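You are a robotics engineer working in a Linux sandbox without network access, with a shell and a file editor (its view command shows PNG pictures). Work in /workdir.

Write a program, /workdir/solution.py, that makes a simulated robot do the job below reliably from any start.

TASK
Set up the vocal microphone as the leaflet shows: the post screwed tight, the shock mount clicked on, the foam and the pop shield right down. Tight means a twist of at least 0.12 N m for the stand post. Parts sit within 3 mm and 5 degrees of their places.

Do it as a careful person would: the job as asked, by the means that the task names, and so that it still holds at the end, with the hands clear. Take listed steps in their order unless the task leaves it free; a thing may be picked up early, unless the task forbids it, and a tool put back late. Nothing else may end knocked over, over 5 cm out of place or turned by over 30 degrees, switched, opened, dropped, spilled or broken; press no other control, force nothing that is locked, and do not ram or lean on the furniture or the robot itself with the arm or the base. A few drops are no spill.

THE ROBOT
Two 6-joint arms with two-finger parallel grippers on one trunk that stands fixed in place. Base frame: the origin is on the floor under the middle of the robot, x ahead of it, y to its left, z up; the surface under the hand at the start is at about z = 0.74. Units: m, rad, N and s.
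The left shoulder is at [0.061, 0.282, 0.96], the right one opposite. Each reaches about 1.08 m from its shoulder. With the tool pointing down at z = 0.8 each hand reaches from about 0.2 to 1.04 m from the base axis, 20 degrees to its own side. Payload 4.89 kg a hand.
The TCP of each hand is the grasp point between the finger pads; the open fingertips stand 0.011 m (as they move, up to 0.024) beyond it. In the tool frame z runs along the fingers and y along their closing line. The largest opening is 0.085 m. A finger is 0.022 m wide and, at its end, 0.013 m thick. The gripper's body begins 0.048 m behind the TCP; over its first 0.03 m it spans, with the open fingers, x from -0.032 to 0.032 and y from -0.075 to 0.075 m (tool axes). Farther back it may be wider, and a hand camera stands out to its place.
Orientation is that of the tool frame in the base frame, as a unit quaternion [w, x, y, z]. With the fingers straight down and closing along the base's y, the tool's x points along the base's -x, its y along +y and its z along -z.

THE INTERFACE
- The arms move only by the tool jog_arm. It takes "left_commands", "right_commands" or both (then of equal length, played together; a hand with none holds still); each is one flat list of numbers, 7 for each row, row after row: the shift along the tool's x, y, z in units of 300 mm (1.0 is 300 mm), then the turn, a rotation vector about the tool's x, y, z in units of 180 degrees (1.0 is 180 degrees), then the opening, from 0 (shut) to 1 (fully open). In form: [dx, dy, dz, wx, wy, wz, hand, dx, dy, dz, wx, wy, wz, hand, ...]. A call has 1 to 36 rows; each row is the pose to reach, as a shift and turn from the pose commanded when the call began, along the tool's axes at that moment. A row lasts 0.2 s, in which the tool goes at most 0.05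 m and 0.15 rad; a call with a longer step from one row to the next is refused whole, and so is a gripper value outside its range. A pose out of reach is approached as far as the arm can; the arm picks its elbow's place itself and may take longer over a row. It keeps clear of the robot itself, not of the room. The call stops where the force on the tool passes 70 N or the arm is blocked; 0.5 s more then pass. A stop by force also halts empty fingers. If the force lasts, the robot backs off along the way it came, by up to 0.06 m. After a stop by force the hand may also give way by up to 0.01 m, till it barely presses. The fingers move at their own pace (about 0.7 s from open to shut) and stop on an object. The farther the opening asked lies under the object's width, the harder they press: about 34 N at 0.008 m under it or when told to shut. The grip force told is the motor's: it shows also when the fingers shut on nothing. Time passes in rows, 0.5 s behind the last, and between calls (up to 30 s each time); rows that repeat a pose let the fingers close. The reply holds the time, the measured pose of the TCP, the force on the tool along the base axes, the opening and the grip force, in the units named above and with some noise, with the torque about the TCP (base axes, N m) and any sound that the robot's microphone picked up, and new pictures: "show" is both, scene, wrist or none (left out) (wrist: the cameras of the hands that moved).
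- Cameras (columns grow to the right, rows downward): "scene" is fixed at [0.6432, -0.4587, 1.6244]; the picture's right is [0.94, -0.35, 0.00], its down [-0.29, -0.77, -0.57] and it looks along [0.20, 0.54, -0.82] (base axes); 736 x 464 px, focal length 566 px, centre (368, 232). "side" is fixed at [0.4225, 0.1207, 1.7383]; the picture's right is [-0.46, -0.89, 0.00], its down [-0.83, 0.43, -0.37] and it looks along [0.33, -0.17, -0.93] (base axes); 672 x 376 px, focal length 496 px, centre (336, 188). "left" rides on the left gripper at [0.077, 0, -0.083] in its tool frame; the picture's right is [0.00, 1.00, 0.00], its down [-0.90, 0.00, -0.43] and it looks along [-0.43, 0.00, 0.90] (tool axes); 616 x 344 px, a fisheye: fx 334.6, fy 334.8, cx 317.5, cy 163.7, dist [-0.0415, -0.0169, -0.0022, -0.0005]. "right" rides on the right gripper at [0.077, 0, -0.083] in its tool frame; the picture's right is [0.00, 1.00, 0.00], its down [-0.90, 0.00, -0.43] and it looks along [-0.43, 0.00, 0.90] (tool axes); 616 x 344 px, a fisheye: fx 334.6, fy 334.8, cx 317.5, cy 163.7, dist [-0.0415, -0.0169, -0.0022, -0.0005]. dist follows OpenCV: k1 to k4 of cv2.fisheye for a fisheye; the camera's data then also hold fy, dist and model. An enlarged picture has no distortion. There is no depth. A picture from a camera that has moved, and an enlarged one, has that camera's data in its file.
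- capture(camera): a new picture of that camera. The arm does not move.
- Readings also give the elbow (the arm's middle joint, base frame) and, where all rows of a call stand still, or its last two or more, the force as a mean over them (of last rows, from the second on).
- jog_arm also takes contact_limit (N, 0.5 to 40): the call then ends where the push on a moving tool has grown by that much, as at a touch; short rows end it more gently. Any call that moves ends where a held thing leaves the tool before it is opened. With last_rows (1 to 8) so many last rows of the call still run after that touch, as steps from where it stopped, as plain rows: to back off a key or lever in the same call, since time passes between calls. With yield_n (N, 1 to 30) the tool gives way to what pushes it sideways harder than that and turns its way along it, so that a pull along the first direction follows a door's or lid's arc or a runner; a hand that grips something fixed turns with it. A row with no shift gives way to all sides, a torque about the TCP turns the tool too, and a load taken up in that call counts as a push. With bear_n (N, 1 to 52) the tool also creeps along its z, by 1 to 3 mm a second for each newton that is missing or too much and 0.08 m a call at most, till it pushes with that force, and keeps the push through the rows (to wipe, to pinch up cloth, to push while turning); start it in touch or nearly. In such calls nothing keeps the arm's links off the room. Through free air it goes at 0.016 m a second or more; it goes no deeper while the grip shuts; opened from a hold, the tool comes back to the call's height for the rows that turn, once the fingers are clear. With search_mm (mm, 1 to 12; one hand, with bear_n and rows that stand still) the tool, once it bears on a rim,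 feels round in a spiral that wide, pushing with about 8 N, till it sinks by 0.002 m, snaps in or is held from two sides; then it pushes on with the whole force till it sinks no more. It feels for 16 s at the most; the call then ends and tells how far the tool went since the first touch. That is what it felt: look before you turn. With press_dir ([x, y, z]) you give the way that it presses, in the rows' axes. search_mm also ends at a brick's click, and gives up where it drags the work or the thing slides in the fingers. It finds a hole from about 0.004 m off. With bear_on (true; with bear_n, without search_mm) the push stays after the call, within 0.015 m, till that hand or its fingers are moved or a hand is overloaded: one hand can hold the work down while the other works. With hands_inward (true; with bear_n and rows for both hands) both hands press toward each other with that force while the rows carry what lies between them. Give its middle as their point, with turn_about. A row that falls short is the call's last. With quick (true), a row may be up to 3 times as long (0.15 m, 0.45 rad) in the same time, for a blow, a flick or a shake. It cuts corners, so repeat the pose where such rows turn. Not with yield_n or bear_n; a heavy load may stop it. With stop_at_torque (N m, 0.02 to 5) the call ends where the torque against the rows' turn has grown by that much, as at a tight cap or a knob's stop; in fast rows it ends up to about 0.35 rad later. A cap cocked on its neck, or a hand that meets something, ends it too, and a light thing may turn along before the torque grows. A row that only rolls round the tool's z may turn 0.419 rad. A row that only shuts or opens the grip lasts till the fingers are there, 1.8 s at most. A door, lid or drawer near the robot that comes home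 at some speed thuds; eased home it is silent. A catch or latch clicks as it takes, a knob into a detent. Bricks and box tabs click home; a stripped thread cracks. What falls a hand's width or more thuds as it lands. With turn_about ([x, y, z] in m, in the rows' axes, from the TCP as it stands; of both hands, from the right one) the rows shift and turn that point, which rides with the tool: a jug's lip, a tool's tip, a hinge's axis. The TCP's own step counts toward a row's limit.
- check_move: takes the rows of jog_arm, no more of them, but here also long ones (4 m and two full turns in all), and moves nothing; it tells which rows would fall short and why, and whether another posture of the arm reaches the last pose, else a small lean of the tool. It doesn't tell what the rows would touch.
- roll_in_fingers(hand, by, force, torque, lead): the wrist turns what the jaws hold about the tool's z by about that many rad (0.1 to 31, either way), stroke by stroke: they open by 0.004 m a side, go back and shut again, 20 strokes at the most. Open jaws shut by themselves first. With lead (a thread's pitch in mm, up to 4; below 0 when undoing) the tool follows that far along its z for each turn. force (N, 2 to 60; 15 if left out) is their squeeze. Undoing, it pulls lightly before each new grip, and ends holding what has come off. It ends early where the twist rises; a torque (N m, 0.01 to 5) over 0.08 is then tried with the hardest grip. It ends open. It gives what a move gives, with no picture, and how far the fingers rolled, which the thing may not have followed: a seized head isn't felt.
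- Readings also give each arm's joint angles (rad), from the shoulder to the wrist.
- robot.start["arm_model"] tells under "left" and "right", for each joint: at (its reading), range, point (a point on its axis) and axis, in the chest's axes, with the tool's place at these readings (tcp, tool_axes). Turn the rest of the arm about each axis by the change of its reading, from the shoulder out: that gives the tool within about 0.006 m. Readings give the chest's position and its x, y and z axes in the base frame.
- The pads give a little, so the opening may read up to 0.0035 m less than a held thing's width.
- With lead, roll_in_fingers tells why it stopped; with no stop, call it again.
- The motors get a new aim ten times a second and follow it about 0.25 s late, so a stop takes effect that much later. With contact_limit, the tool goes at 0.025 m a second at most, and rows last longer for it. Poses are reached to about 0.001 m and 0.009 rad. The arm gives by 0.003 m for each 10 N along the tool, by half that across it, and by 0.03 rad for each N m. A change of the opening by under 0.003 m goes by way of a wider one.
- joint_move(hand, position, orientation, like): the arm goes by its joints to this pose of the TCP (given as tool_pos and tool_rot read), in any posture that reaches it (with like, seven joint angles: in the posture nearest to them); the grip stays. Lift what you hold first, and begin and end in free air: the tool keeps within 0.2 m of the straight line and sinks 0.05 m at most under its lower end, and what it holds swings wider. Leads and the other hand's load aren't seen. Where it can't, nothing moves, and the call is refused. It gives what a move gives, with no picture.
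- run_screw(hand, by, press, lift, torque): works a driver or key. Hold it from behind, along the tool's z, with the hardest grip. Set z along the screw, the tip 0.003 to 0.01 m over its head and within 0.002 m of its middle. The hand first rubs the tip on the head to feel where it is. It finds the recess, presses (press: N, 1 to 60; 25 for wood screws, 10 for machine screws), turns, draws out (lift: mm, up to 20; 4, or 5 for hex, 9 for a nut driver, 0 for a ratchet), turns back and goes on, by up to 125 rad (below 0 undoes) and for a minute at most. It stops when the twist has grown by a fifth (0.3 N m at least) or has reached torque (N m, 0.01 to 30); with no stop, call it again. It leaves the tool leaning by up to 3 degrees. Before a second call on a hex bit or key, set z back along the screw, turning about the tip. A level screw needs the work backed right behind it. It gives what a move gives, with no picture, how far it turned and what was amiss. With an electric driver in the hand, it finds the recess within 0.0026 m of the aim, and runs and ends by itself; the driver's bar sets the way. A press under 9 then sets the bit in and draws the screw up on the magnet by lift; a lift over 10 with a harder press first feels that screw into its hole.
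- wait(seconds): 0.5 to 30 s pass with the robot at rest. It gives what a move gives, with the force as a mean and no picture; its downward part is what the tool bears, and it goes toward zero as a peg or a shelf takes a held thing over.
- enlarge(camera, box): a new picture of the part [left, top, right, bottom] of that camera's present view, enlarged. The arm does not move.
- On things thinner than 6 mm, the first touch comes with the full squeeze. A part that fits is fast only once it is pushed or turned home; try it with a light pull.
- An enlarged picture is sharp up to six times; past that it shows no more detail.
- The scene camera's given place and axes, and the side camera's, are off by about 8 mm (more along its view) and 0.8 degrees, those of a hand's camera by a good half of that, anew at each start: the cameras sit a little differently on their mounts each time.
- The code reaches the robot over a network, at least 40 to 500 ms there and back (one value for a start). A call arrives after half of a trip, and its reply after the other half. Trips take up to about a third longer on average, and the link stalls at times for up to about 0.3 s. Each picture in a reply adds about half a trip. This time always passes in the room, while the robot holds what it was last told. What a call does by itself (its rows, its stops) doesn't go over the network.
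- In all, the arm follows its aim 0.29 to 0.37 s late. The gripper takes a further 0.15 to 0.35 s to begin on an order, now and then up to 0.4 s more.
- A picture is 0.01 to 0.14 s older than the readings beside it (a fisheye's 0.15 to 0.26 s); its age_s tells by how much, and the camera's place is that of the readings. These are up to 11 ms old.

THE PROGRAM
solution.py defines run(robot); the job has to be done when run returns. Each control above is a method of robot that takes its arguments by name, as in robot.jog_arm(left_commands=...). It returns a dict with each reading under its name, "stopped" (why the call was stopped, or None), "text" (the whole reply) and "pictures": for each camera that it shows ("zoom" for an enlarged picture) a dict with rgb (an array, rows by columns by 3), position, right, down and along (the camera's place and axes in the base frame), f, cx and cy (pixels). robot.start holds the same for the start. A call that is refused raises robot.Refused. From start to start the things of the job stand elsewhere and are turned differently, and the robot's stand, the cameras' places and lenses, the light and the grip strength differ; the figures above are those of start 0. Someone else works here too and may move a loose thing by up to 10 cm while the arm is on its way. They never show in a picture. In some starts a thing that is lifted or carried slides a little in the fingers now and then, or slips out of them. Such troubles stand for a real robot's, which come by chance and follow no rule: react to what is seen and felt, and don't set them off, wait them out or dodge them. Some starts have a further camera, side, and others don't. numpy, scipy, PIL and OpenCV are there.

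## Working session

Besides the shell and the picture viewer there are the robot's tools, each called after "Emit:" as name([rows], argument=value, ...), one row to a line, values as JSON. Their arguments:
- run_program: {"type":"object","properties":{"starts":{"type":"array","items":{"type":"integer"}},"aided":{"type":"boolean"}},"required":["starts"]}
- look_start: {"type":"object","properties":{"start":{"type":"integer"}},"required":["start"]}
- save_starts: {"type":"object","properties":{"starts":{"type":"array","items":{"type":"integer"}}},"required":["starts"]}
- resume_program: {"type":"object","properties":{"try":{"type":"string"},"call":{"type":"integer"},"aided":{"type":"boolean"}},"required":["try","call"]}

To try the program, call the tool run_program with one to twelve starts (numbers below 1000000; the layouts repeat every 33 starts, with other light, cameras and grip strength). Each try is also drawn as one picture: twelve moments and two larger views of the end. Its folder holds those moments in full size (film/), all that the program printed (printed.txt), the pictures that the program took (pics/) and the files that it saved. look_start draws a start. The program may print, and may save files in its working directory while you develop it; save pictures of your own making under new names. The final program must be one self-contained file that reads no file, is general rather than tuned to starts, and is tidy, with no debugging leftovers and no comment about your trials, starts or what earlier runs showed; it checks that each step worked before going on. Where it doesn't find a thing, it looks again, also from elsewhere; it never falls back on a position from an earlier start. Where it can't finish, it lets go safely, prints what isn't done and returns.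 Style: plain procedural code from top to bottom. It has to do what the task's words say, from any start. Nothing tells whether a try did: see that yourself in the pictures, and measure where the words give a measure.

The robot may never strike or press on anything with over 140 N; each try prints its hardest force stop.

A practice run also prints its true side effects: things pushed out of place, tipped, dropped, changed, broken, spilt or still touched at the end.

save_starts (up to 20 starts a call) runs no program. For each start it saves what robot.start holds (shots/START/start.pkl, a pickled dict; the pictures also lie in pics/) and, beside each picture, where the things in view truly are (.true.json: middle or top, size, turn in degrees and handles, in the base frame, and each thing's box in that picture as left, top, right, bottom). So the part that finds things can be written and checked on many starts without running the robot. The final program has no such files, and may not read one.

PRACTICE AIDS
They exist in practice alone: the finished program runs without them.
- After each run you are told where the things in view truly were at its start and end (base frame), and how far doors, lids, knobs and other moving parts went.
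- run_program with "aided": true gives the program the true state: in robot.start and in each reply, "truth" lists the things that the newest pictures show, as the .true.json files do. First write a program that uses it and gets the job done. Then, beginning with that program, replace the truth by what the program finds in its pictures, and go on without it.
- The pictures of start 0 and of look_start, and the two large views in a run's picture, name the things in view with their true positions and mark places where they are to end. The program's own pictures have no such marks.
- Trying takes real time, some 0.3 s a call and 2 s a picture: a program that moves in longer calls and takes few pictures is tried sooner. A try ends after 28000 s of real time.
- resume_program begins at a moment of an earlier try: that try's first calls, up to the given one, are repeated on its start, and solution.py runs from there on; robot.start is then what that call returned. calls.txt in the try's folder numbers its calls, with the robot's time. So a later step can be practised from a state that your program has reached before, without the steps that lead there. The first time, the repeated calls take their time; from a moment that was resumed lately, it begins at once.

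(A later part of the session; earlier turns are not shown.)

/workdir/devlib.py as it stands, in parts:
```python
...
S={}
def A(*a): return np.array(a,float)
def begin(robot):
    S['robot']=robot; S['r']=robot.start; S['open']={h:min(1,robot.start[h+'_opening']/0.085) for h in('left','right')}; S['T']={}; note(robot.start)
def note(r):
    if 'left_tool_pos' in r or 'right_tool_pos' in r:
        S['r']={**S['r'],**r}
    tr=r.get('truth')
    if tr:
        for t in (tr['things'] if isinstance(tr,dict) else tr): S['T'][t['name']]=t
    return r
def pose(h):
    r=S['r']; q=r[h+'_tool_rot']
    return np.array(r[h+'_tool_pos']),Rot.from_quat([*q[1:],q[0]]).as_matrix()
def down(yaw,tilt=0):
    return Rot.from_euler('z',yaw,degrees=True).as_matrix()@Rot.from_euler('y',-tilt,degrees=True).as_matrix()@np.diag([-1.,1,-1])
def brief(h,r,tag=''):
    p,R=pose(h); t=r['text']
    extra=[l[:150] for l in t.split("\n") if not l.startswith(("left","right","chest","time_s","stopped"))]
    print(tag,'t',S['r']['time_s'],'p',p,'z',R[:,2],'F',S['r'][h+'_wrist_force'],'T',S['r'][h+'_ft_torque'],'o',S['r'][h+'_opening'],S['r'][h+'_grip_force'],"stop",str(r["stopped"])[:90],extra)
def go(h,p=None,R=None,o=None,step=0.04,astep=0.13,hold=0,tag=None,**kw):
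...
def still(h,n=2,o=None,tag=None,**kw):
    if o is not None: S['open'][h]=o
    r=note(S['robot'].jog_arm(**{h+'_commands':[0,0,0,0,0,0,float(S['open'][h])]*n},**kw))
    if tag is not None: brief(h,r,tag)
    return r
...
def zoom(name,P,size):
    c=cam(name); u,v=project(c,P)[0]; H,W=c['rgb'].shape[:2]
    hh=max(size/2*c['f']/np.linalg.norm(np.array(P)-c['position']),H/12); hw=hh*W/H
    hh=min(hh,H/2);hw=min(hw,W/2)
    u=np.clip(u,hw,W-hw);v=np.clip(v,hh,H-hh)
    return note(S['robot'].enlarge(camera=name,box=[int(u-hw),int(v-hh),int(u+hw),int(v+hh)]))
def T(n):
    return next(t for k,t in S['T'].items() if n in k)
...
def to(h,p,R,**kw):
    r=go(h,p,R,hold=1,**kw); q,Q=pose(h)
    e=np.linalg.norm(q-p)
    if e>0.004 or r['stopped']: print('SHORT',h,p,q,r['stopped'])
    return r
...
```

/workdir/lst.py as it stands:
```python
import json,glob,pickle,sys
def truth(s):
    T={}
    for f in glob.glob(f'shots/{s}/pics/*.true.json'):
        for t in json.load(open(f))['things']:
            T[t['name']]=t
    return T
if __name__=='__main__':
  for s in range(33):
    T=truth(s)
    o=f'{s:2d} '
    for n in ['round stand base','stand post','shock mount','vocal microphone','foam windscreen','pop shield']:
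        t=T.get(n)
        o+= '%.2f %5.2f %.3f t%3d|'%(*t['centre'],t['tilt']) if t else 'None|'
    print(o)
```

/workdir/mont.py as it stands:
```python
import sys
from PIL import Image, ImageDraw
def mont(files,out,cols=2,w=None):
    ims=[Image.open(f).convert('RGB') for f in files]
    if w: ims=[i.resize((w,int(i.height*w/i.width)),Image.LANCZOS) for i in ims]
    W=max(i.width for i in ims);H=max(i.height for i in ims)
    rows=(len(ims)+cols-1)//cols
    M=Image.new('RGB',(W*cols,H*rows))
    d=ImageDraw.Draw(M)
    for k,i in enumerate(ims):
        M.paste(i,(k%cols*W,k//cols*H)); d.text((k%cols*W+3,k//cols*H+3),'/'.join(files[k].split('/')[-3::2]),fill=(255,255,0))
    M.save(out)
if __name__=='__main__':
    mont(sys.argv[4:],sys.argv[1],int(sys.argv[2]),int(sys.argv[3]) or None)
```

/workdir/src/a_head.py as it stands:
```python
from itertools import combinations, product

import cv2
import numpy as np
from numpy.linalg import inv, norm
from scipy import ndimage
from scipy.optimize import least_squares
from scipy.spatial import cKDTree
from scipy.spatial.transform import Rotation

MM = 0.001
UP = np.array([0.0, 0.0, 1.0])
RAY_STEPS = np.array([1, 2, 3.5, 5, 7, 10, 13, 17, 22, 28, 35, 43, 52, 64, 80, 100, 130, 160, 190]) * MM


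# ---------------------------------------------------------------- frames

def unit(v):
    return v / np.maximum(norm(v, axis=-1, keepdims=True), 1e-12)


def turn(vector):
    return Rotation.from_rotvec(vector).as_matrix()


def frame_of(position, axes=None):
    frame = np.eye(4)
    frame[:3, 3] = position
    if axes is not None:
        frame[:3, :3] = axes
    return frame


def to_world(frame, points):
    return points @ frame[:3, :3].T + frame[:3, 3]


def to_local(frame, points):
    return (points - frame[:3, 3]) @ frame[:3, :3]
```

View /workdir/v/a.png

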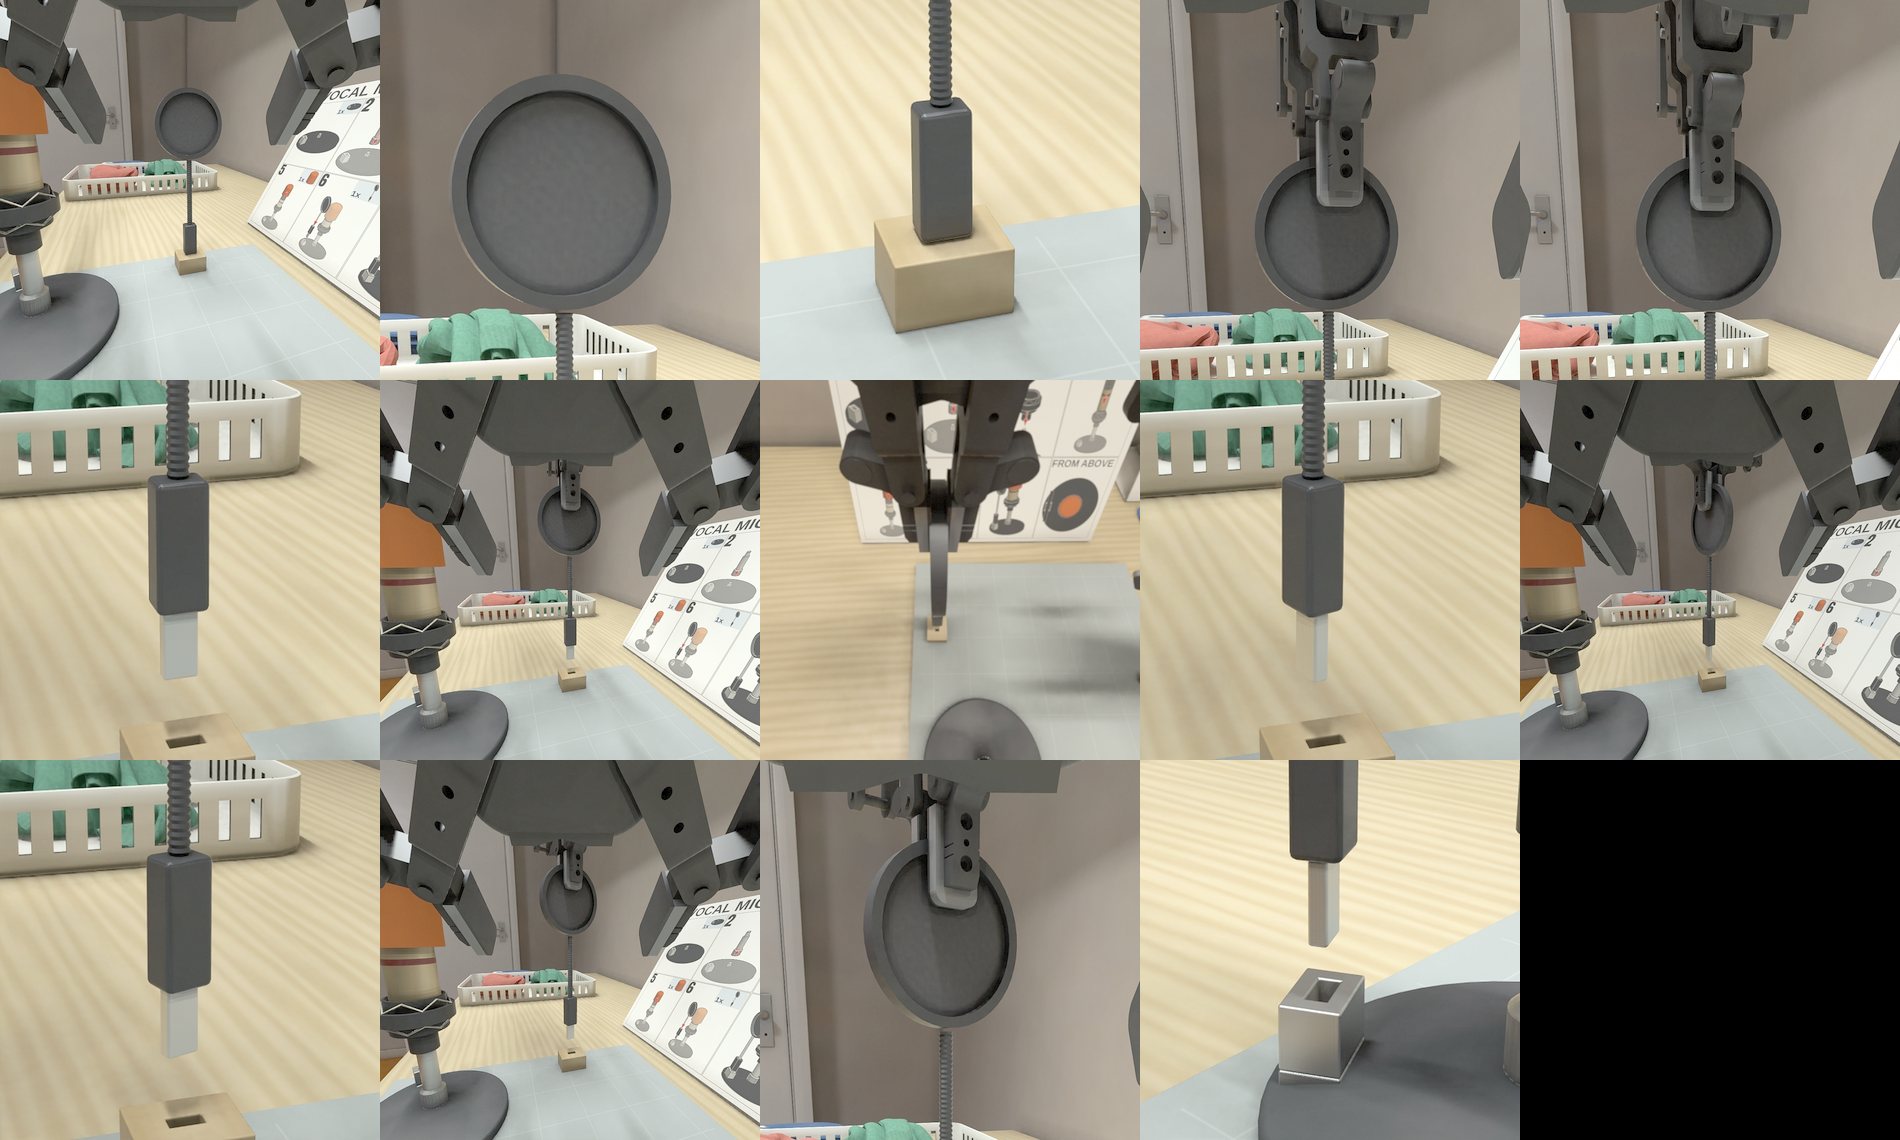

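```bash
cd /workdir; tail -2 runs/013_start1/calls.txt; cat > solution.py <<'E'
import sys; sys.path.insert(0,'/workdir')
from devlib import *
OFF=dict(right=A(-1.7,0.1,-0.8)*MM,left=A(1.8,0.4,-0.4)*MM)
def run(robot):
    begin(robot); h='left'; S['open'][h]=0
    so=A(0.616,0.1987,0)
    p,R=pose(h)
    go(h,p-[0,0,0.045],R,step=0.003,contact_limit=3,tag='touch'); zoom('right',so+[0,0,.8],.05); print(T('shield'))
    still(h,6,bear_n=5,tag='bear');zoom('right',so+[0,0,.8],.05); print(T('shield'))
    still(h,6,bear_n=10,tag='bear');zoom('right',so+[0,0,.8],.05); print(T('shield'))
    still(h,6,bear_n=15,tag='bear');zoom('right',so+[0,0,.8],.05); print(T('shield'))
    still(h,3,o=0.25,tag='open')
    p,R=pose(h); go(h,p+[0,0,0.05],R,tag='up');zoom('right',so+[0,0,.8],.05);zoom('right',so+[0,0,.88],.25); print(T('shield'))
E
```

```text
106 266.9 s jog_arm
107 267.1 s enlarge
```

Emit:
resume_program(try="013_start1", call=107, aided=true)

```text
start 1: the program ran to its end; ended at 281 s after 13 calls; force stops 0; side effects: none; picture: runs/014_start1/film.png
truly, at the start (base frame, m): round stand base middle [0.64, 0.147, 0.769], turned -65.0 degrees; vocal microphone middle [0.848, -0.013, 0.814], turned -92.0 degrees; foam windscreen middle [0.801, 0.1, 0.786], turned 135.0 degrees; pop shield middle [0.8, 0.201, 0.864], turned -90.0 degrees; stand post middle [0.679, -0.145, 0.778], turned -165.0 degrees; shock mount middle [0.745, -0.056, 0.778], turned -152.0 degrees; synthesiser tuning knob middle [0.725, -0.287, 0.803], turned to -0.0 degrees (shut -135.0, open 135.0); microphone work board middle [0.74, 0.055, 0.757], turned -90.0 degrees; synthesiser speed knob middle [0.725, -0.359, 0.803], turned to -0.0 degrees (shut -135.0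, open 135.0); desk synthesiser middle [0.673, -0.395, 0.769], turned -90.0 degrees; synthesiser brightness knob middle [0.725, -0.431, 0.803], turned to -0.0 degrees (shut -135.0, open 135.0)
truly, at the end (base frame, m): round stand base middle [0.64, 0.147, 0.769], turned -65.0 degrees; vocal microphone middle [0.64, 0.146, 0.92], turned -102.0 degrees; foam windscreen middle [0.641, 0.146, 0.962], turned 122.0 degrees; pop shield middle [0.618, 0.193, 0.88], turned -65.0 degrees; stand post middle [0.64, 0.147, 0.811], turned -160.0 degrees; shock mount middle [0.64, 0.147, 0.859], turned -154.0 degrees; microphone work board middle [0.74, 0.055, 0.757], turned -90.0 degrees
truly, parts that move: synthesiser tuning knob turns from -135 (shut) to 135 (open) degrees: -0 at the start, -0 to -0 on the way, -0 at the end; synthesiser speed knob turns from -135 (shut) to 135 (open) degrees: -0 at the start, -0 to -0 on the way, -0 at the end; synthesiser brightness knob turns from -135 (shut) to 135 (open) degrees: -0 at the start, -0 to -0 on the way, -0 at the end
touch t 270.1 p [0.6157 0.1977 0.9888] z [ 0.0024 -0.0015 -1.    ] F [-0.4, 0.4, 0.5] T [0.09, -0.08, -0.02] o 0.0082 26.7 stop stopped in row 13 (left hand): the force on the tool changed by as much as was asked; the  []
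{'name': 'pop shield', 'centre': [0.616, 0.198, 0.88], 'size': [0.013, 0.08, 0.224], 'yaw': -65.0, 'tilt': 0, 'foot_top_z': [0.768, 0.992]}
bear t 272.4 p [0.6159 0.1981 0.9886] z [ 0.0004 -0.002  -1.    ] F [0.5, 1.3, 3.6] T [0.04, -0.02, -0.02] o 0.0082 26.4 stop None []
{'name': 'pop shield', 'centre': [0.616, 0.198, 0.88], 'size': [0.013, 0.08, 0.224], 'yaw': -65.0, 'tilt': 0, 'foot_top_z': [0.768, 0.992]}
bear t 274.6 p [0.6156 0.198  0.9885] z [ 0.0024 -0.0015 -1.    ] F [-0.8, 1.0, 11.4] T [0.01, 0.05, -0.01] o 0.0082 27.2 stop None []
{'name': 'pop shield', 'centre': [0.616, 0.198, 0.88], 'size': [0.013, 0.08, 0.224], 'yaw': -65.0, 'tilt': 0, 'foot_top_z': [0.768, 0.992]}
bear t 276.8 p [0.6161 0.198  0.9885] z [ 0.0009 -0.0039 -1.    ] F [-0.8, 0.5, 15.4] T [0.04, 0.14, 0.03] o 0.0082 27.0 stop None []
{'name': 'pop shield', 'centre': [0.616, 0.198, 0.88], 'size': [0.013, 0.08, 0.224], 'yaw': -65.0, 'tilt': 0, 'foot_top_z': [0.768, 0.992]}
open t 279.1 p [0.6158 0.1982 0.9886] z [ 0.0004 -0.002  -1.    ] F [-0.9, -0.1, -0.2] T [-0.01, -0.02, 0.01] o 0.0219 0.0 stop None []
up t 280.3 p [0.6155 0.1984 1.0327] z [ 0.0004 -0.002  -1.    ] F [0.5, -0.3, 0.0] T [-0.01, 0.01, 0.05] o 0.0219 0.1 stop None []
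{'name': 'pop shield', 'centre': [0.618, 0.193, 0.88], 'size': [0.013, 0.08, 0.224], 'yaw': -65.0, 'tilt': 3, 'foot_top_z': [0.768, 0.992]}
```

```bash
cd /workdir; cat > pics.py <<'E'
import glob,sys
from PIL import Image,ImageDraw
import numpy as np
def show(fs,cols=5,w=380,rot=0,gam=0.6,out='v/a.png'):
    M=Image.new('RGB',(cols*w,(len(fs)+cols-1)//cols*w)); d=ImageDraw.Draw(M)
    for k,f in enumerate(fs):
        im=Image.open(f).convert('RGB').rotate(rot); a=np.array(im.resize((w,w*im.height//im.width),Image.LANCZOS)); M.paste(Image.fromarray((255*(a/255)**gam).astype(np.uint8)),(k%cols*w,k//cols*w)); d.text((k%cols*w+3,k//cols*w+3),f.split('/')[-1][:-4],fill=(255,255,0))
    M.save(out)
if __name__=='__main__':
    a=sys.argv; fs=sorted(glob.glob(f'runs/{a[1]}/pics/*zoom.png')); fs=eval('fs['+a[2]+']')
    show(fs,int(a[3]),int(a[4]),int(a[5]) if len(a)>5 else 0)
E
python pics.py 014_start1 -3: 3 500 180; ls shots/1/pics; python -c "
from lst import *
print({s:truth(s)['pop shield']['yaw'] for s in range(33)})"
```

```text
000_left.json
000_left.png
000_left.true.json
000_right.json
000_right.png
000_right.true.json
000_scene.json
000_scene.png
000_scene.true.json
000_side.json
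000_side.png
000_side.true.json
{0: -90.0, 1: -90.0, 2: -90.0, 3: -89.0, 4: -94.0, 5: -90.0, 6: -90.0, 7: -88.0, 8: -92.0, 9: -95.0, 10: -90.0, 11: -89.0, 12: -90.0, 13: -90.0, 14: -91.0, 15: -90.0, 16: -90.0, 17: -90.0, 18: -86.0, 19: -90.0, 20: -91.0, 21: -90.0, 22: -91.0, 23: -90.0, 24: -87.0, 25: -90.0, 26: -91.0, 27: -90.0, 28: -85.0, 29: -90.0, 30: -88.0, 31: -87.0, 32: -91.0}
```

View /workdir/v/a.png

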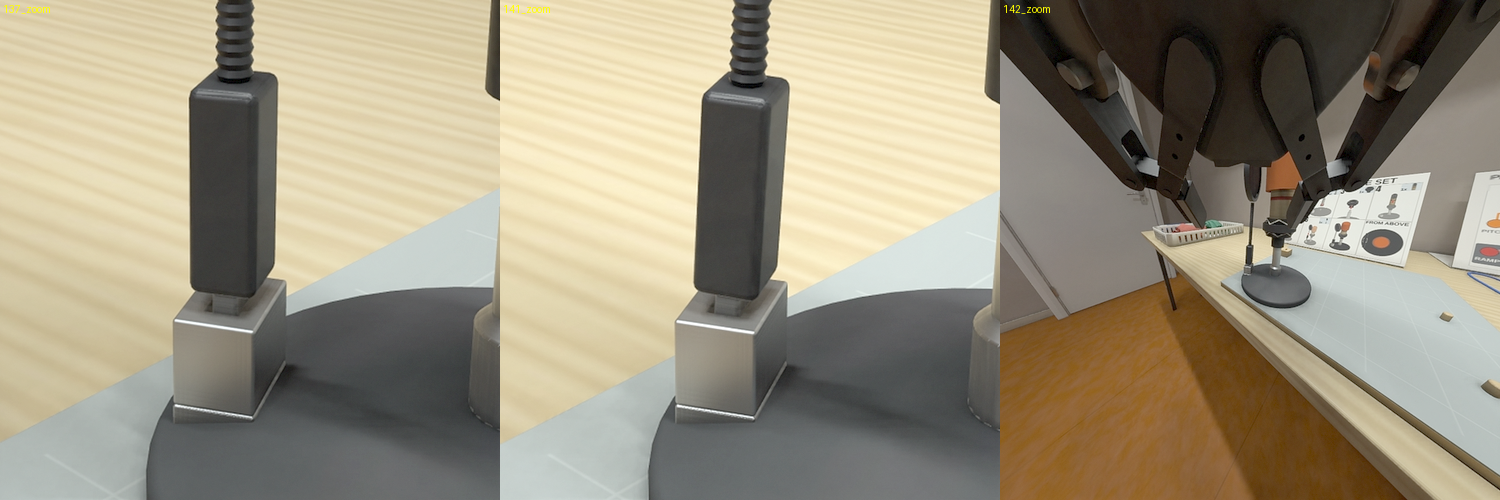

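```bash
cd /workdir; cat runs/004_start1/calls.txt | tr '\n' ';'; echo; cut -c1-420 runs/004_start1/printed.txt | tail -22; python - <<'E'
from lst import *
import numpy as np
for s in range(0,33,3):
    T=truth(s); b=np.array(T['microphone work board']['centre'])
    print(s,b[:2],T['microphone work board']['yaw'],[(k[:14],(np.array(t['centre'])-b)[:2].round(2).tolist(),t['yaw']) for k,t in T.items() if any(w in k for w in('leaflet','sheet','desk syn','basket'))])
print(set(k for s in range(33) for k in truth(s)))
E
```

```text
1 1.7 s jog_arm;2 1.9 s enlarge;3 2.1 s enlarge;4 4.3 s jog_arm;5 4.6 s enlarge;6 4.8 s enlarge;7 7.2 s jog_arm;8 7.4 s enlarge;9 9.2 s jog_arm;10 10.9 s jog_arm;11 12.1 s jog_arm;12 14.4 s jog_arm;13 14.6 s enlarge;14 14.8 s enlarge;15 16.8 s jog_arm;16 16.9 s enlarge;17 22.5 s jog_arm;18 22.6 s enlarge;19 72.4 s roll_in_fingers;20 72.6 s enlarge;21 113.5 s roll_in_fingers;22 113.6 s enlarge;23 155.6 s roll_in_fingers;24 155.7 s enlarge;
right_grip_force: 0.0
right_joint angles: [0.342, 0.597, 0.0, 1.101, 1.696, 1.571, 0.342]
right_elbow: [0.286, -0.3327, 1.3141]
right joints allow a turn about the tool's z of: [2.618, -3.316]
chest position: [-0.0003, -0.0001, 0.96]
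chest axes: [[1.0, 0.0001, 0.0003], [-0.0001, 1.0, 0.0], [-0.0003, 0.0, 1.0]]
0.43 times; it has an f, cx and cy of its own {'position': array([ 0.6251, -0.05  ,  1.1027]), 'right': array([0.002 , 1.    , 0.0008]), 'down': array([ 0.9026, -0.0021,  0.4305]), 'along': array([ 0.4305, -0.0001, -0.9026]), 'f': 143.6, 'cx': 307.8, 'cy': 307.8, 'age_s': 0.23}
1.81 times; it has an f, cx and cy of its own {'position': array([ 0.6254, -0.05  ,  1.1027]), 'right': array([0.0022, 1.    , 0.0013]), 'down': array([ 0.9024, -0.0025,  0.4309]), 'along': array([ 0.4309,  0.0002, -0.9024]), 'f': 606.1, 'cx': 331.0, 'cy': 348.4, 'age_s': 0.218}
base t 4.3 p [0.6403 0.1478 0.8602] z [ 0.002 -0.002 -1.   ] F [-0.2, 0.5, -0.3] T [0.03, 0.01, 0.0] o 0.0854 0.1 stop None ["right joints allow a turn about the tool's z of: [2.443, -3.665]"]
post t 7.2 p [ 0.6788 -0.1451  0.879 ] z [ 0.002  0.004 -1.   ] F [-0.4, -0.1, 0.0] T [-0.01, -0.04, -0.02] o 0.0854 0.1 stop None ["right joints allow a turn about the tool's z of: [2.793, -3.142]"]
post t 9.2 p [ 0.6804 -0.146   0.8052] z [-0.002 -0.    -1.   ] F [-0.5, 0.2, 0.0] T [0.0, 0.02, 0.01] o 0.0425 0.2 stop None ["right joints allow a turn about the tool's z of: [2.793, -3.142]"]
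grip t 10.9 p [ 0.6804 -0.1459  0.8052] z [-0.004 -0.    -1.   ] F [-0.5, -0.2, 0.2] T [-0.01, -0.02, -0.01] o 0.0156 26.7 stop None ["right joints allow a turn about the tool's z of: [2.793, -3.142]"]
lift t 12.1 p [ 0.6781 -0.1432  0.8799] z [ 0.002  0.002 -1.   ] F [0.4, 0.4, -1.3] T [0.0, 0.0, 0.0] o 0.0156 27.5 stop None ["right joints allow a turn about the tool's z of: [2.793, -3.142]"]
over t 14.4 p [0.6406 0.1463 0.8598] z [-0.    -0.004 -1.   ] F [-0.2, -0.1, -0.9] T [0.01, 0.02, -0.03] o 0.0156 26.6 stop None ["right joints allow a turn about the tool's z of: [2.443, -3.665]"]
down t 16.8 p [0.6409 0.1468 0.8443] z [ 0.004 -0.002 -1.   ] F [0.3, 0.1, 0.5] T [-0.04, 0.01, 0.0] o 0.0156 26.9 stop stopped in row 6 (right hand): the force on the tool changed by as much as was asked; the commanded pose now lies on the row's line, as far along as the tool got ["right joints allow a turn about the tool's z of: [2.443, -3.665]", "stopped in row 6 (right hand): the force on the tool changed by as m
search t 22.5 p [0.6409 0.147  0.8441] z [ 0.    -0.006 -1.   ] F [-0.6, -0.1, 0.4] T [0.01, 0.04, 0.05] o 0.0156 27.0 stop stopped in row 2 (right hand): it sank and bears again, or is held from two sides; the commanded pose is now the measured one ["right joints allow a turn about the tool's z of: [2.443, -3.665]", 'the right tool went since the first touch: [0.0002, 0.0002, -0.0002]', 'stopped in row 2 (right hand
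roll t 72.4 p [0.6399 0.147  0.8411] z [ 0.0176 -0.0033 -0.9998] F [0.0, -0.2, 0.9] T [-0.01, -0.01, 0.0] o 0.0249 0.1 stop None ['fingers rolled: 12.008', 'strokes: 6']
{'name': 'stand post', 'centre': [0.64, 0.147, 0.814], 'size': [0.022, 0.022, 0.076], 'yaw': -134.0, 'tilt': 0, 'foot_top_z': [0.776, 0.852]} {'name': 'round stand base', 'centre': [0.64, 0.147, 0.769], 'size': [0.14, 0.14, 0.034], 'yaw': -64.0, 'tilt': 0, 'foot_top_z': [0.752, 0.786]}
roll t 113.5 p [0.6397 0.1468 0.8388] z [ 0.0153 -0.0093 -0.9998] F [-0.3, -0.1, 0.6] T [0.02, -0.01, 0.0] o 0.0249 0.0 stop None ['fingers rolled: 12.008', 'strokes: 5']
{'name': 'stand post', 'centre': [0.64, 0.147, 0.811], 'size': [0.022, 0.022, 0.076], 'yaw': -102.0, 'tilt': 0, 'foot_top_z': [0.773, 0.849]} {'name': 'round stand base', 'centre': [0.64, 0.147, 0.769], 'size': [0.14, 0.14, 0.034], 'yaw': -64.0, 'tilt': 0, 'foot_top_z': [0.752, 0.786]}
roll t 155.6 p [0.6399 0.1468 0.839 ] z [ 0.0099  0.0013 -0.9999] F [0.3, -0.1, 0.1] T [-0.02, -0.01, 0.03] o 0.0249 0.0 stop the twist at the wrist rose to the torque asked for ['fingers rolled: 3.176', 'strokes: 5', 'stopped: the twist at the wrist rose to the torque asked for']
{'name': 'stand post', 'centre': [0.64, 0.147, 0.811], 'size': [0.022, 0.022, 0.076], 'yaw': -160.0, 'tilt': 0, 'foot_top_z': [0.773, 0.849]} {'name': 'round stand base', 'centre': [0.64, 0.147, 0.769], 'size': [0.14, 0.14, 0.034], 'yaw': -64.0, 'tilt': 0, 'foot_top_z': [0.752, 0.786]}
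0 [0.74  0.055] -90.0 [('desk synthesis', [-0.07, -0.45], -90.0)]
3 [0.782 0.162] -89.0 [('desk synthesis', [-0.06, -0.46], -90.0)]
6 [0.809 0.034] -90.0 [('desk synthesis', [-0.09, -0.48], -90.0)]
9 [ 0.742 -0.002] -95.0 [('desk synthesis', [-0.07, -0.44], -90.0)]
12 [0.736 0.123] -90.0 [('desk synthesis', [-0.06, -0.47], -90.0)]Traceback (most recent call last):
  File "<stdin>", line 4, in <module>
KeyError: 'microphone work board'
```

```bash
cd /workdir; python mont.py v/a.png 6 310 $(for s in $(seq 0 35); do echo shots/$s/pics/000_right.png; done)
```

```text
(no output)
```

View /workdir/v/a.png

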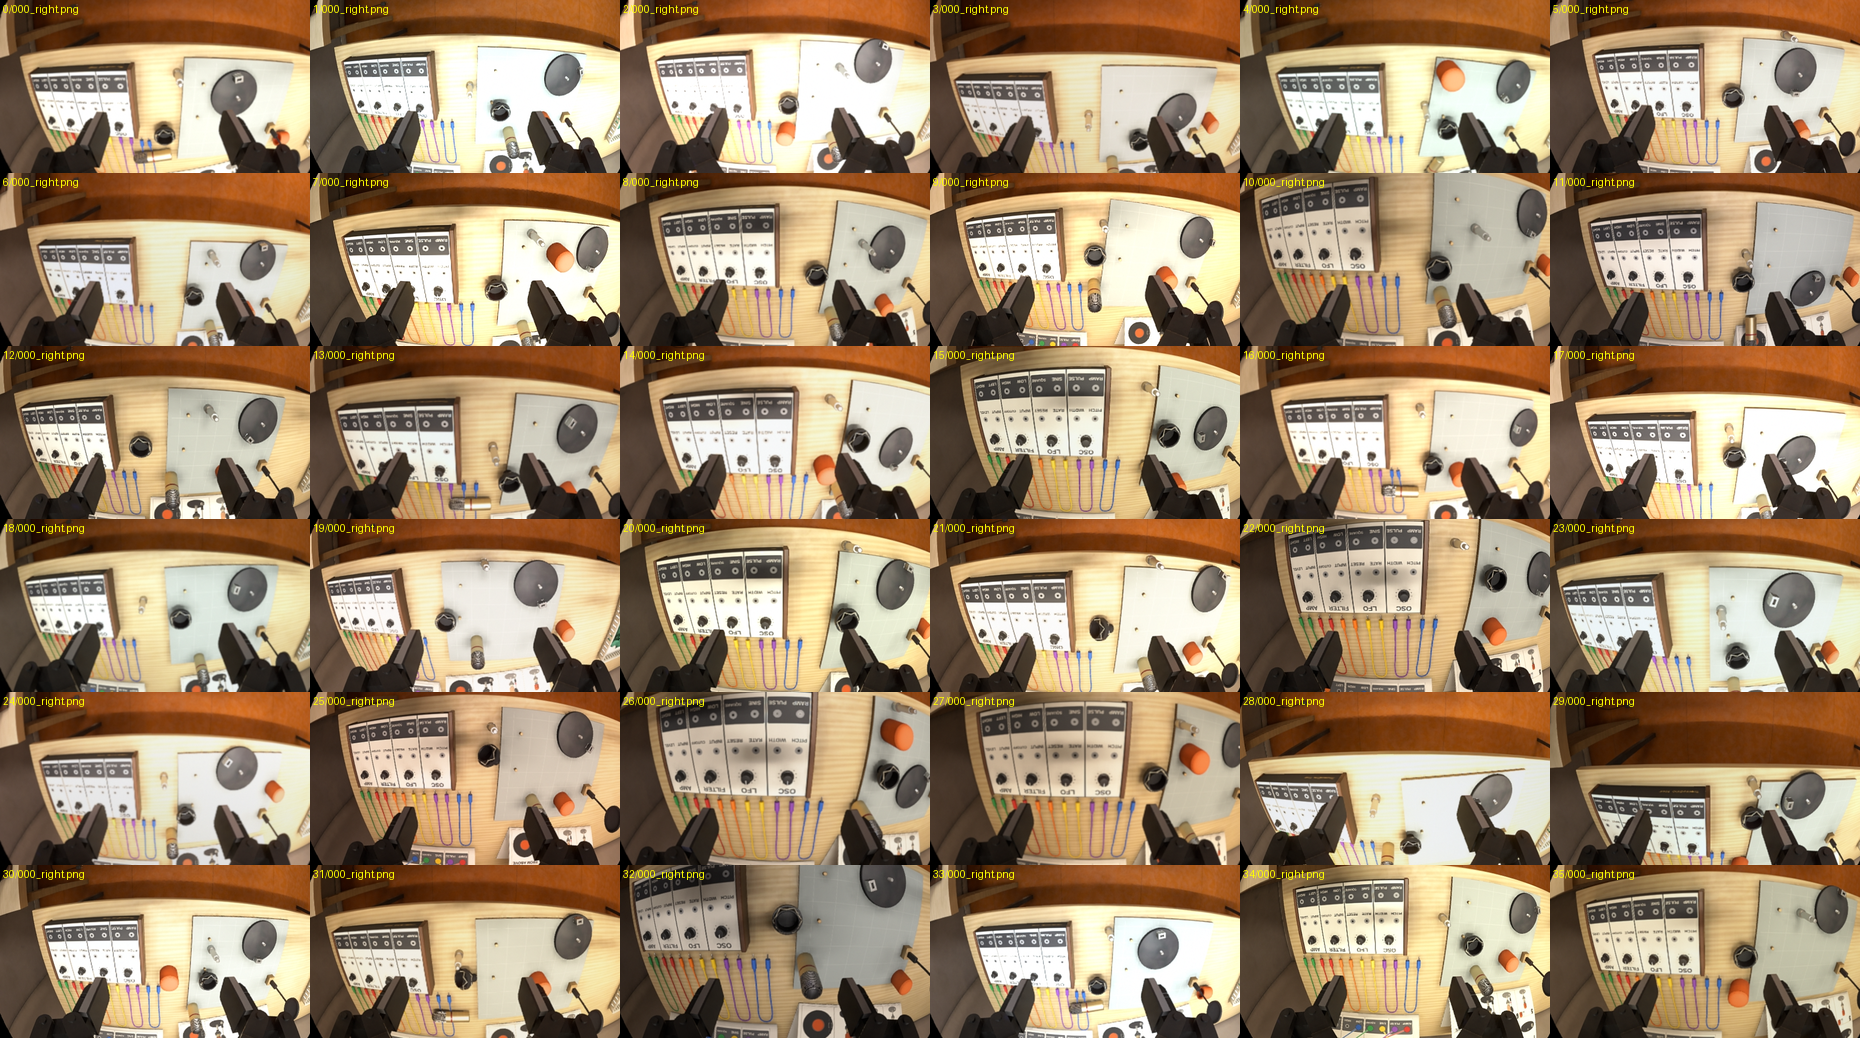

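```bash
cd /workdir; sed -i 's/if not l.startswith(("left","right","chest","time_s","stopped"))\]/if not l.startswith(("left","right","chest","time_s","stopped","truth"))]/' devlib.py; cat > solution.py <<'E'
import sys; sys.path.insert(0,'/workdir')
from devlib import *
def roll(h,**k):
    r=note(S['robot'].roll_in_fingers(hand=h,**k)); brief(h,r,str(k)); print('   q',r[h+'_joint angles'][-1]); S['open'][h]=r[h+'_opening']/0.085
def tr():
    zoom('right',(0.64,0.147,0.8),0.1); print('   post',T('post')['yaw'],T('post')['foot_top_z'],'base',T('stand base')['yaw'],T('stand base')['centre'])
def run(robot):
    begin(robot); h='right'
    roll(h,by=2.0,force=20,torque=0.2,lead=1.5); tr()
    roll(h,by=2.0,force=20,torque=0.2,lead=1.5); tr()
E
```

```text
(no output)
```

Emit:
resume_program(try="004_start1", call=18, aided=true)

```text
start 1: the program ran to its end; ended at 54 s after 5 calls; force stops 0; side effects: none; picture: runs/015_start1/film.png
truly, at the start (base frame, m): round stand base middle [0.64, 0.147, 0.769], turned -65.0 degrees; vocal microphone middle [0.848, -0.013, 0.814], turned -92.0 degrees; foam windscreen middle [0.801, 0.1, 0.786], turned 135.0 degrees; pop shield middle [0.8, 0.201, 0.864], turned -90.0 degrees; stand post middle [0.679, -0.145, 0.778], turned -165.0 degrees; shock mount middle [0.745, -0.056, 0.778], turned -152.0 degrees; synthesiser tuning knob middle [0.725, -0.287, 0.803], turned to -0.0 degrees (shut -135.0, open 135.0); microphone work board middle [0.74, 0.055, 0.757], turned -90.0 degrees; synthesiser speed knob middle [0.725, -0.359, 0.803], turned to -0.0 degrees (shut -135.0, open 135.0); desk synthesiser middle [0.673, -0.395, 0.769], turned -90.0 degrees; synthesiser brightness knob middle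 [0.725, -0.431, 0.803], turned to -0.0 degrees (shut -135.0, open 135.0)
truly, at the end (base frame, m): round stand base middle [0.64, 0.147, 0.769], turned -65.0 degrees; vocal microphone middle [0.848, -0.013, 0.814], turned -92.0 degrees; foam windscreen middle [0.801, 0.1, 0.786], turned 135.0 degrees; pop shield middle [0.8, 0.202, 0.864], turned -90.0 degrees; stand post middle [0.64, 0.147, 0.816], turned -34.0 degrees; shock mount middle [0.745, -0.056, 0.778], turned -152.0 degrees; microphone work board middle [0.74, 0.055, 0.757], turned -90.0 degrees; blue patch plug middle [0.826, -0.203, 0.746], turned -90.0 degrees; microphone leaflet middle [1.06, 0.127, 0.873], turned -90.0 degrees; blue patch plug middle [0.826, -0.237, 0.746], turned -90.0 degrees; synthesiser tuning knob middle [0.725, -0.287, 0.803], turned to -0.0 degrees (shut -135.0, open 135.0)
truly, parts that move: synthesiser tuning knob turns from -135 (shut) to 135 (open) degrees: -0 at the start, -0 to -0 on the way, -0 at the end; synthesiser speed knob turns from -135 (shut) to 135 (open) degrees: -0 at the start, -0 to -0 on the way, -0 at the end; synthesiser brightness knob turns from -135 (shut) to 135 (open) degrees: -0 at the start, -0 to -0 on the way, -0 at the end
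{'by': 2.0, 'force': 20, 'torque': 0.2, 'lead': 1.5} t 32.3 p [0.6391 0.1471 0.8436] z [ 0.0016 -0.0061 -1.    ] F [0.0, -0.5, -0.1] T [0.02, 0.0, -0.03] o 0.025 0.1 stop None ['fingers rolled: 2.007', 'strokes: 2']
   q 2.609
   post 80.0 [0.779, 0.854] base -65.0 [0.64, 0.147, 0.769]
{'by': 2.0, 'force': 20, 'torque': 0.2, 'lead': 1.5} t 54.0 p [0.6401 0.1467 0.8437] z [-0.003  -0.0095 -0.9999] F [-0.1, -0.4, 0.0] T [-0.02, 0.02, 0.03] o 0.025 0.1 stop None ['fingers rolled: 2.007', 'strokes: 2']
   q 2.501
   post -34.0 [0.778, 0.854] base -65.0 [0.64, 0.147, 0.769]
```

```bash
cd /workdir; cat > solution.py <<'E'
import sys; sys.path.insert(0,'/workdir')
from devlib import *
def tr():
    zoom('right',(0.64,0.147,0.8),0.1); print('   post',T('post')['yaw'],T('post')['foot_top_z'],'base',T('stand base')['yaw'],T('stand base')['centre'])
def jog(h,rows,tag,**k):
    r=note(S['robot'].jog_arm(**{h+'_commands':[float(v) for row in rows for v in row]},**k))
    print(tag,r['time_s'],r[h+'_tool_pos'],pose(h)[1][:2,2].round(3),'q',r[h+'_joint angles'][-1],'F',r[h+'_wrist_force'],'T',r[h+'_ft_torque'],r[h+'_opening'],str(r['stopped'])[:70]); return r
def run(robot):
    begin(robot); h='right'; p0=A(0.6409,0.1468,0); n=0
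    for k in range(22):
        r=jog(h,[[0,0,0,0,0,0.35*min(i,5)/np.pi,0] for i in range(1,9)],'turn',bear_n=3,stop_at_torque=0.12)
        if r['stopped']:
            tr(); n+=1
            jog(h,[[0,0,0,0,0,0,0]]*5,'  still')
            for j in range(4): jog(h,[[0,0,0,0,0,0.03/np.pi,0]]*6,'  more')
            tr()
            if n==1: break
        p,R=pose(h); Rt=down(0); d=R.T@(A(*p0[:2],p[2])-p)/0.3; w=Rot.from_matrix(R.T@Rt).as_rotvec()/np.pi; o=0.026/0.085
        rows=[[0,0,0,0,0,0,o]]+[[*(d*i/13),*(w*i/13),o] for i in range(1,14)]+[[*d,*w,o],[*d,*w,0]]
        r=note(robot.jog_arm(right_commands=[float(v) for row in rows for v in row]))
E
```

```text
(no output)
```

Emit:
resume_program(try="004_start1", call=18, aided=true)

```text
start 1: the program ran to its end; ended at 145 s after 37 calls; force stops 0; side effects: vm post is still touched; picture: runs/016_start1/film.png
truly, at the start (base frame, m): round stand base middle [0.64, 0.147, 0.769], turned -65.0 degrees; vocal microphone middle [0.848, -0.013, 0.814], turned -92.0 degrees; foam windscreen middle [0.801, 0.1, 0.786], turned 135.0 degrees; pop shield middle [0.8, 0.201, 0.864], turned -90.0 degrees; stand post middle [0.679, -0.145, 0.778], turned -165.0 degrees; shock mount middle [0.745, -0.056, 0.778], turned -152.0 degrees; synthesiser tuning knob middle [0.725, -0.287, 0.803], turned to -0.0 degrees (shut -135.0, open 135.0); microphone work board middle [0.74, 0.055, 0.757], turned -90.0 degrees; synthesiser speed knob middle [0.725, -0.359, 0.803], turned to -0.0 degrees (shut -135.0, open 135.0); desk synthesiser middle [0.673, -0.395, 0.769], turned -90.0 degrees; synthesiser brightness knob middle [0.725, -0.431, 0.803], turned to -0.0 degrees (shut -135.0, open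 135.0)
truly, at the end (base frame, m): round stand base middle [0.641, 0.146, 0.769], turned -65.0 degrees; vocal microphone middle [0.848, -0.013, 0.814], turned -92.0 degrees; foam windscreen middle [0.801, 0.1, 0.786], turned 135.0 degrees; pop shield middle [0.8, 0.203, 0.864], turned -90.0 degrees; stand post middle [0.641, 0.146, 0.811], turned -158.0 degrees; shock mount middle [0.745, -0.056, 0.778], turned -152.0 degrees; microphone work board middle [0.74, 0.055, 0.757], turned -90.0 degrees; blue patch plug middle [0.826, -0.203, 0.746], turned -90.0 degrees; microphone leaflet middle [1.06, 0.127, 0.873], turned -90.0 degrees; blue patch plug middle [0.826, -0.237, 0.746], turned -90.0 degrees; synthesiser tuning knob middle [0.725, -0.287, 0.803], turned to -0.0 degrees (shut -135.0, open 135.0)
truly, parts that move: synthesiser tuning knob turns from -135 (shut) to 135 (open) degrees: -0 at the start, -0 to -0 on the way, -0 at the end; synthesiser speed knob turns from -135 (shut) to 135 (open) degrees: -0 at the start, -0 to -0 on the way, -0 at the end; synthesiser brightness knob turns from -135 (shut) to 135 (open) degrees: -0 at the start, -0 to -0 on the way, -0 at the end
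turn 25.5 [0.64, 0.146, 0.8437] [ 0.001 -0.004] q 2.365 F [-3.5, -3.5, 2.9] T [-0.08, 0.18, -0.02] 0.0159 None
turn 33.4 [0.6402, 0.1457, 0.843] [-0.005 -0.007] q 2.347 F [-5.6, -8.1, 1.1] T [-0.15, 0.01, -0.01] 0.016 None
turn 41.2 [0.6409, 0.1469, 0.8424] [-0.002 -0.001] q 2.363 F [-6.5, -8.0, 1.9] T [-0.17, 0.11, 0.02] 0.016 None
turn 49.8 [0.6411, 0.1485, 0.8415] [ 0.006 -0.001] q 2.361 F [-5.4, -5.1, 1.9] T [-0.13, 0.1, 0.03] 0.016 None
turn 57.5 [0.6414, 0.1485, 0.8407] [0.004 0.008] q 2.353 F [-3.8, -0.5, 3.9] T [0.04, 0.03, 0.01] 0.016 None
turn 65.2 [0.6413, 0.1488, 0.8383] [0.002 0.007] q 2.356 F [-1.0, 5.2, 3.7] T [0.18, -0.03, 0.0] 0.0155 None
turn 72.9 [0.6414, 0.1478, 0.8362] [0.001 0.006] q 2.36 F [1.6, 10.0, 4.6] T [0.15, -0.01, 0.01] 0.016 None
turn 80.8 [0.6411, 0.1459, 0.8334] [-0.003 -0.003] q 2.354 F [0.9, 6.7, 2.2] T [0.16, -0.04, 0.02] 0.0156 None
turn 88.5 [0.641, 0.1458, 0.8313] [-0.    -0.003] q 2.354 F [0.9, 3.8, 4.2] T [0.16, -0.01, 0.0] 0.0161 None
turn 96.6 [0.6412, 0.1462, 0.8282] [-0.003 -0.005] q 2.367 F [-0.3, 2.5, 3.5] T [0.15, 0.01, 0.03] 0.0157 None
turn 104.2 [0.641, 0.1462, 0.8257] [ 0.003 -0.003] q 2.361 F [1.5, -1.1, 2.7] T [-0.01, 0.07, -0.02] 0.0162 None
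turn 112.1 [0.6412, 0.1462, 0.8233] [ 0.003 -0.003] q 2.356 F [2.2, -1.1, 3.4] T [-0.03, 0.05, 0.03] 0.0155 None
turn 120.0 [0.641, 0.1469, 0.8213] [0.002 0.001] q 2.351 F [2.8, -0.6, 4.4] T [-0.03, 0.04, 0.03] 0.0159 None
turn 127.7 [0.6408, 0.1471, 0.8197] [0. 0.] q 2.351 F [3.0, -0.3, 2.1] T [-0.04, 0.08, 0.01] 0.0156 None
turn 133.9 [0.6405, 0.146, 0.8178] [-0.006  0.002] q 1.134 F [-1.9, -1.3, 0.2] T [-0.02, -0.05, -0.1] 0.016 stopped in row 4 (right hand): the torque grew by the amount asked; th
   post -158.0 [0.773, 0.849] base -65.0 [0.641, 0.146, 0.769]
  still 136.1 [0.6405, 0.1461, 0.8178] [-0.004 -0.001] q 1.131 F [0.4, 0.3, 0.0] T [0.0, -0.01, -0.04] 0.016 None
  more 138.0 [0.6405, 0.1461, 0.8178] [-0.004  0.001] q 1.154 F [-0.2, -0.1, 0.5] T [0.02, -0.01, 0.12] 0.0156 None
  more 140.8 [0.6404, 0.1462, 0.8178] [-0.003  0.003] q 1.185 F [-0.4, -1.0, 0.0] T [0.01, 0.03, 0.09] 0.0156 None
  more 142.7 [0.6404, 0.1462, 0.8178] [-0.003  0.003] q 1.213 F [-0.2, 0.6, -0.5] T [-0.03, -0.01, 0.14] 0.0156 None
  more 144.6 [0.6404, 0.1462, 0.8178] [-0.003  0.003] q 1.248 F [0.8, 0.8, -1.1] T [-0.04, 0.03, 0.15] 0.0156 None
   post -158.0 [0.773, 0.849] base -65.0 [0.641, 0.146, 0.769]
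```

```bash
cd /workdir; tail -1 runs/016_start1/calls.txt; cat > solution.py <<'E'
import sys; sys.path.insert(0,'/workdir')
from devlib import *
def tr():
    zoom('right',(0.64,0.147,0.8),0.1); print('   post',T('post')['yaw'],T('post')['foot_top_z'],'base',T('stand base')['yaw'],T('stand base')['centre'])
def jog(h,rows,tag=None,**k):
    r=note(S['robot'].jog_arm(**{h+'_commands':[float(v) for row in rows for v in row]},**k))
    if tag: print(tag,r['time_s'],r[h+'_tool_pos'],pose(h)[1][:2,2].round(3),'q',r[h+'_joint angles'][-1],'F',r[h+'_wrist_force'],'T',r[h+'_ft_torque'],r[h+'_opening'],str(r['stopped'])[:70])
    return r
def run(robot):
    begin(robot); h='right'
    for j in range(2):
        L=[jog(h,[[0,0,0,0,0,0.02/np.pi,0]]) [h+'_ft_torque'][2] for i in range(8)]; print('shaft slip',np.mean(L),L)
    tr()
    still(h,3,o=0.4); p,R=pose(h); to(h,(p[0],p[1],0.8055),down(0),step=0.004,contact_limit=4,tag='low')
    still(h,3,o=0,tag='grip')
    for j in range(8):
        L=[jog(h,[[0,0,0,0,0,0.012/np.pi,0]]) [h+'_ft_torque'][2] for i in range(6)]; print('collar',np.mean(L).round(3),L,S['r'][h+'_joint angles'][-1]); tr()
    L=[jog(h,[[0,0,0,0,0,0,0]]) [h+'_ft_torque'][2] for i in range(8)]; print('hold',np.mean(L).round(3),L)
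    for j in range(6):
        L=[jog(h,[[0,0,0,0,0,-0.012/np.pi,0]]) [h+'_ft_torque'][2] for i in range(5)]; print('undo',np.mean(L).round(3),L,S['r'][h+'_joint angles'][-1]); tr()
E
```

```text
55 144.7 s enlarge
```

Emit:
resume_program(try="016_start1", call=54, aided=true)

```text
start 1: the program ran to its end; ended at 248 s after 121 calls; force stops 0; side effects: vm post is still touched; picture: runs/017_start1/film.png
truly, at the start (base frame, m): round stand base middle [0.64, 0.147, 0.769], turned -65.0 degrees; vocal microphone middle [0.848, -0.013, 0.814], turned -92.0 degrees; foam windscreen middle [0.801, 0.1, 0.786], turned 135.0 degrees; pop shield middle [0.8, 0.201, 0.864], turned -90.0 degrees; stand post middle [0.679, -0.145, 0.778], turned -165.0 degrees; shock mount middle [0.745, -0.056, 0.778], turned -152.0 degrees; synthesiser tuning knob middle [0.725, -0.287, 0.803], turned to -0.0 degrees (shut -135.0, open 135.0); microphone work board middle [0.74, 0.055, 0.757], turned -90.0 degrees; synthesiser speed knob middle [0.725, -0.359, 0.803], turned to -0.0 degrees (shut -135.0, open 135.0); desk synthesiser middle [0.673, -0.395, 0.769], turned -90.0 degrees; synthesiser brightness knob middle [0.725, -0.431, 0.803], turned to -0.0 degrees (shut -135.0, open 135.0)
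truly, at the end (base frame, m): round stand base middle [0.641, 0.146, 0.769], turned -66.0 degrees; vocal microphone middle [0.848, -0.013, 0.814], turned -92.0 degrees; foam windscreen middle [0.801, 0.1, 0.786], turned 135.0 degrees; pop shield middle [0.8, 0.203, 0.864], turned -90.0 degrees; stand post middle [0.641, 0.146, 0.811], turned -159.0 degrees; shock mount middle [0.745, -0.056, 0.778], turned -152.0 degrees; microphone work board middle [0.74, 0.055, 0.757], turned -90.0 degrees; blue patch plug middle [0.826, -0.203, 0.746], turned -90.0 degrees; microphone leaflet middle [1.06, 0.127, 0.873], turned -90.0 degrees; blue patch plug middle [0.826, -0.237, 0.746], turned -90.0 degrees; synthesiser tuning knob middle [0.725, -0.287, 0.803], turned to -0.0 degrees (shut -135.0, open 135.0)
truly, parts that move: synthesiser tuning knob turns from -135 (shut) to 135 (open) degrees: -0 at the start, -0 to -0 on the way, -0 at the end; synthesiser speed knob turns from -135 (shut) to 135 (open) degrees: -0 at the start, -0 to -0 on the way, -0 at the end; synthesiser brightness knob turns from -135 (shut) to 135 (open) degrees: -0 at the start, -0 to -0 on the way, -0 at the end
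shaft slip 0.2 [0.19, 0.18, 0.22, 0.23, 0.17, 0.2, 0.19, 0.22]
shaft slip 0.1675 [0.17, 0.22, 0.18, 0.16, 0.17, 0.15, 0.13, 0.16]
   post -166.0 [0.773, 0.849] base -65.0 [0.641, 0.146, 0.769]
low t 164.1 p [0.6398 0.1465 0.8062] z [-0.002 -0.    -1.   ] F [0.2, 0.0, -0.3] T [0.0, 0.02, 0.0] o 0.0338 0.1 stop None []
grip t 166.0 p [0.6399 0.146  0.8064] z [-0.002 -0.002 -1.   ] F [-0.2, -2.7, 0.6] T [-0.05, -0.03, 0.0] o 0.0222 26.6 stop None []
collar 0.155 [0.13, 0.17, 0.15, 0.12, 0.19, 0.17] 0.674
   post -166.0 [0.773, 0.849] base -65.0 [0.641, 0.146, 0.769]
collar 0.108 [0.14, 0.11, 0.1, 0.07, 0.15, 0.08] 0.75
   post -166.0 [0.773, 0.849] base -65.0 [0.641, 0.146, 0.769]
collar 0.082 [0.07, 0.09, 0.09, 0.1, 0.06, 0.08] 0.82
   post -166.0 [0.773, 0.849] base -65.0 [0.641, 0.146, 0.769]
collar 0.038 [0.06, 0.03, 0.02, 0.04, 0.04, 0.04] 0.894
   post -166.0 [0.773, 0.849] base -65.0 [0.641, 0.146, 0.769]
collar 0.045 [0.02, 0.03, 0.05, 0.04, 0.06, 0.07] 0.963
   post -166.0 [0.773, 0.849] base -65.0 [0.641, 0.146, 0.769]
collar 0.173 [0.1, 0.16, 0.14, 0.19, 0.21, 0.24] 1.03
   post -166.0 [0.773, 0.849] base -65.0 [0.641, 0.146, 0.769]
collar 0.26 [0.26, 0.24, 0.29, 0.29, 0.26, 0.22] 1.101
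   post -166.0 [0.773, 0.849] base -66.0 [0.641, 0.146, 0.769]
collar 0.207 [0.25, 0.21, 0.21, 0.19, 0.18, 0.2] 1.175
   post -166.0 [0.773, 0.849] base -66.0 [0.641, 0.146, 0.769]
hold 0.124 [0.12, 0.15, 0.16, 0.11, 0.11, 0.15, 0.09, 0.1]
undo -0.06 [0.02, -0.09, -0.07, -0.08, -0.08] 1.126
   post -166.0 [0.773, 0.849] base -66.0 [0.641, 0.146, 0.769]
undo -0.036 [-0.06, -0.11, -0.01, -0.01, 0.01] 1.07
   post -166.0 [0.773, 0.849] base -66.0 [0.641, 0.146, 0.769]
undo -0.038 [0.0, -0.01, -0.04, -0.04, -0.1] 1.004
   post -166.0 [0.773, 0.849] base -66.0 [0.641, 0.146, 0.769]
undo -0.2 [-0.13, -0.17, -0.22, -0.26, -0.22] 0.949
   post -165.0 [0.773, 0.849] base -66.0 [0.641, 0.146, 0.769]
undo -0.212 [-0.19, -0.24, -0.22, -0.2, -0.21] 0.888
   post -162.0 [0.773, 0.849] base -66.0 [0.641, 0.146, 0.769]
undo -0.208 [-0.21, -0.19, -0.22, -0.19, -0.23] 0.826
   post -159.0 [0.773, 0.849] base -66.0 [0.641, 0.146, 0.769]
```

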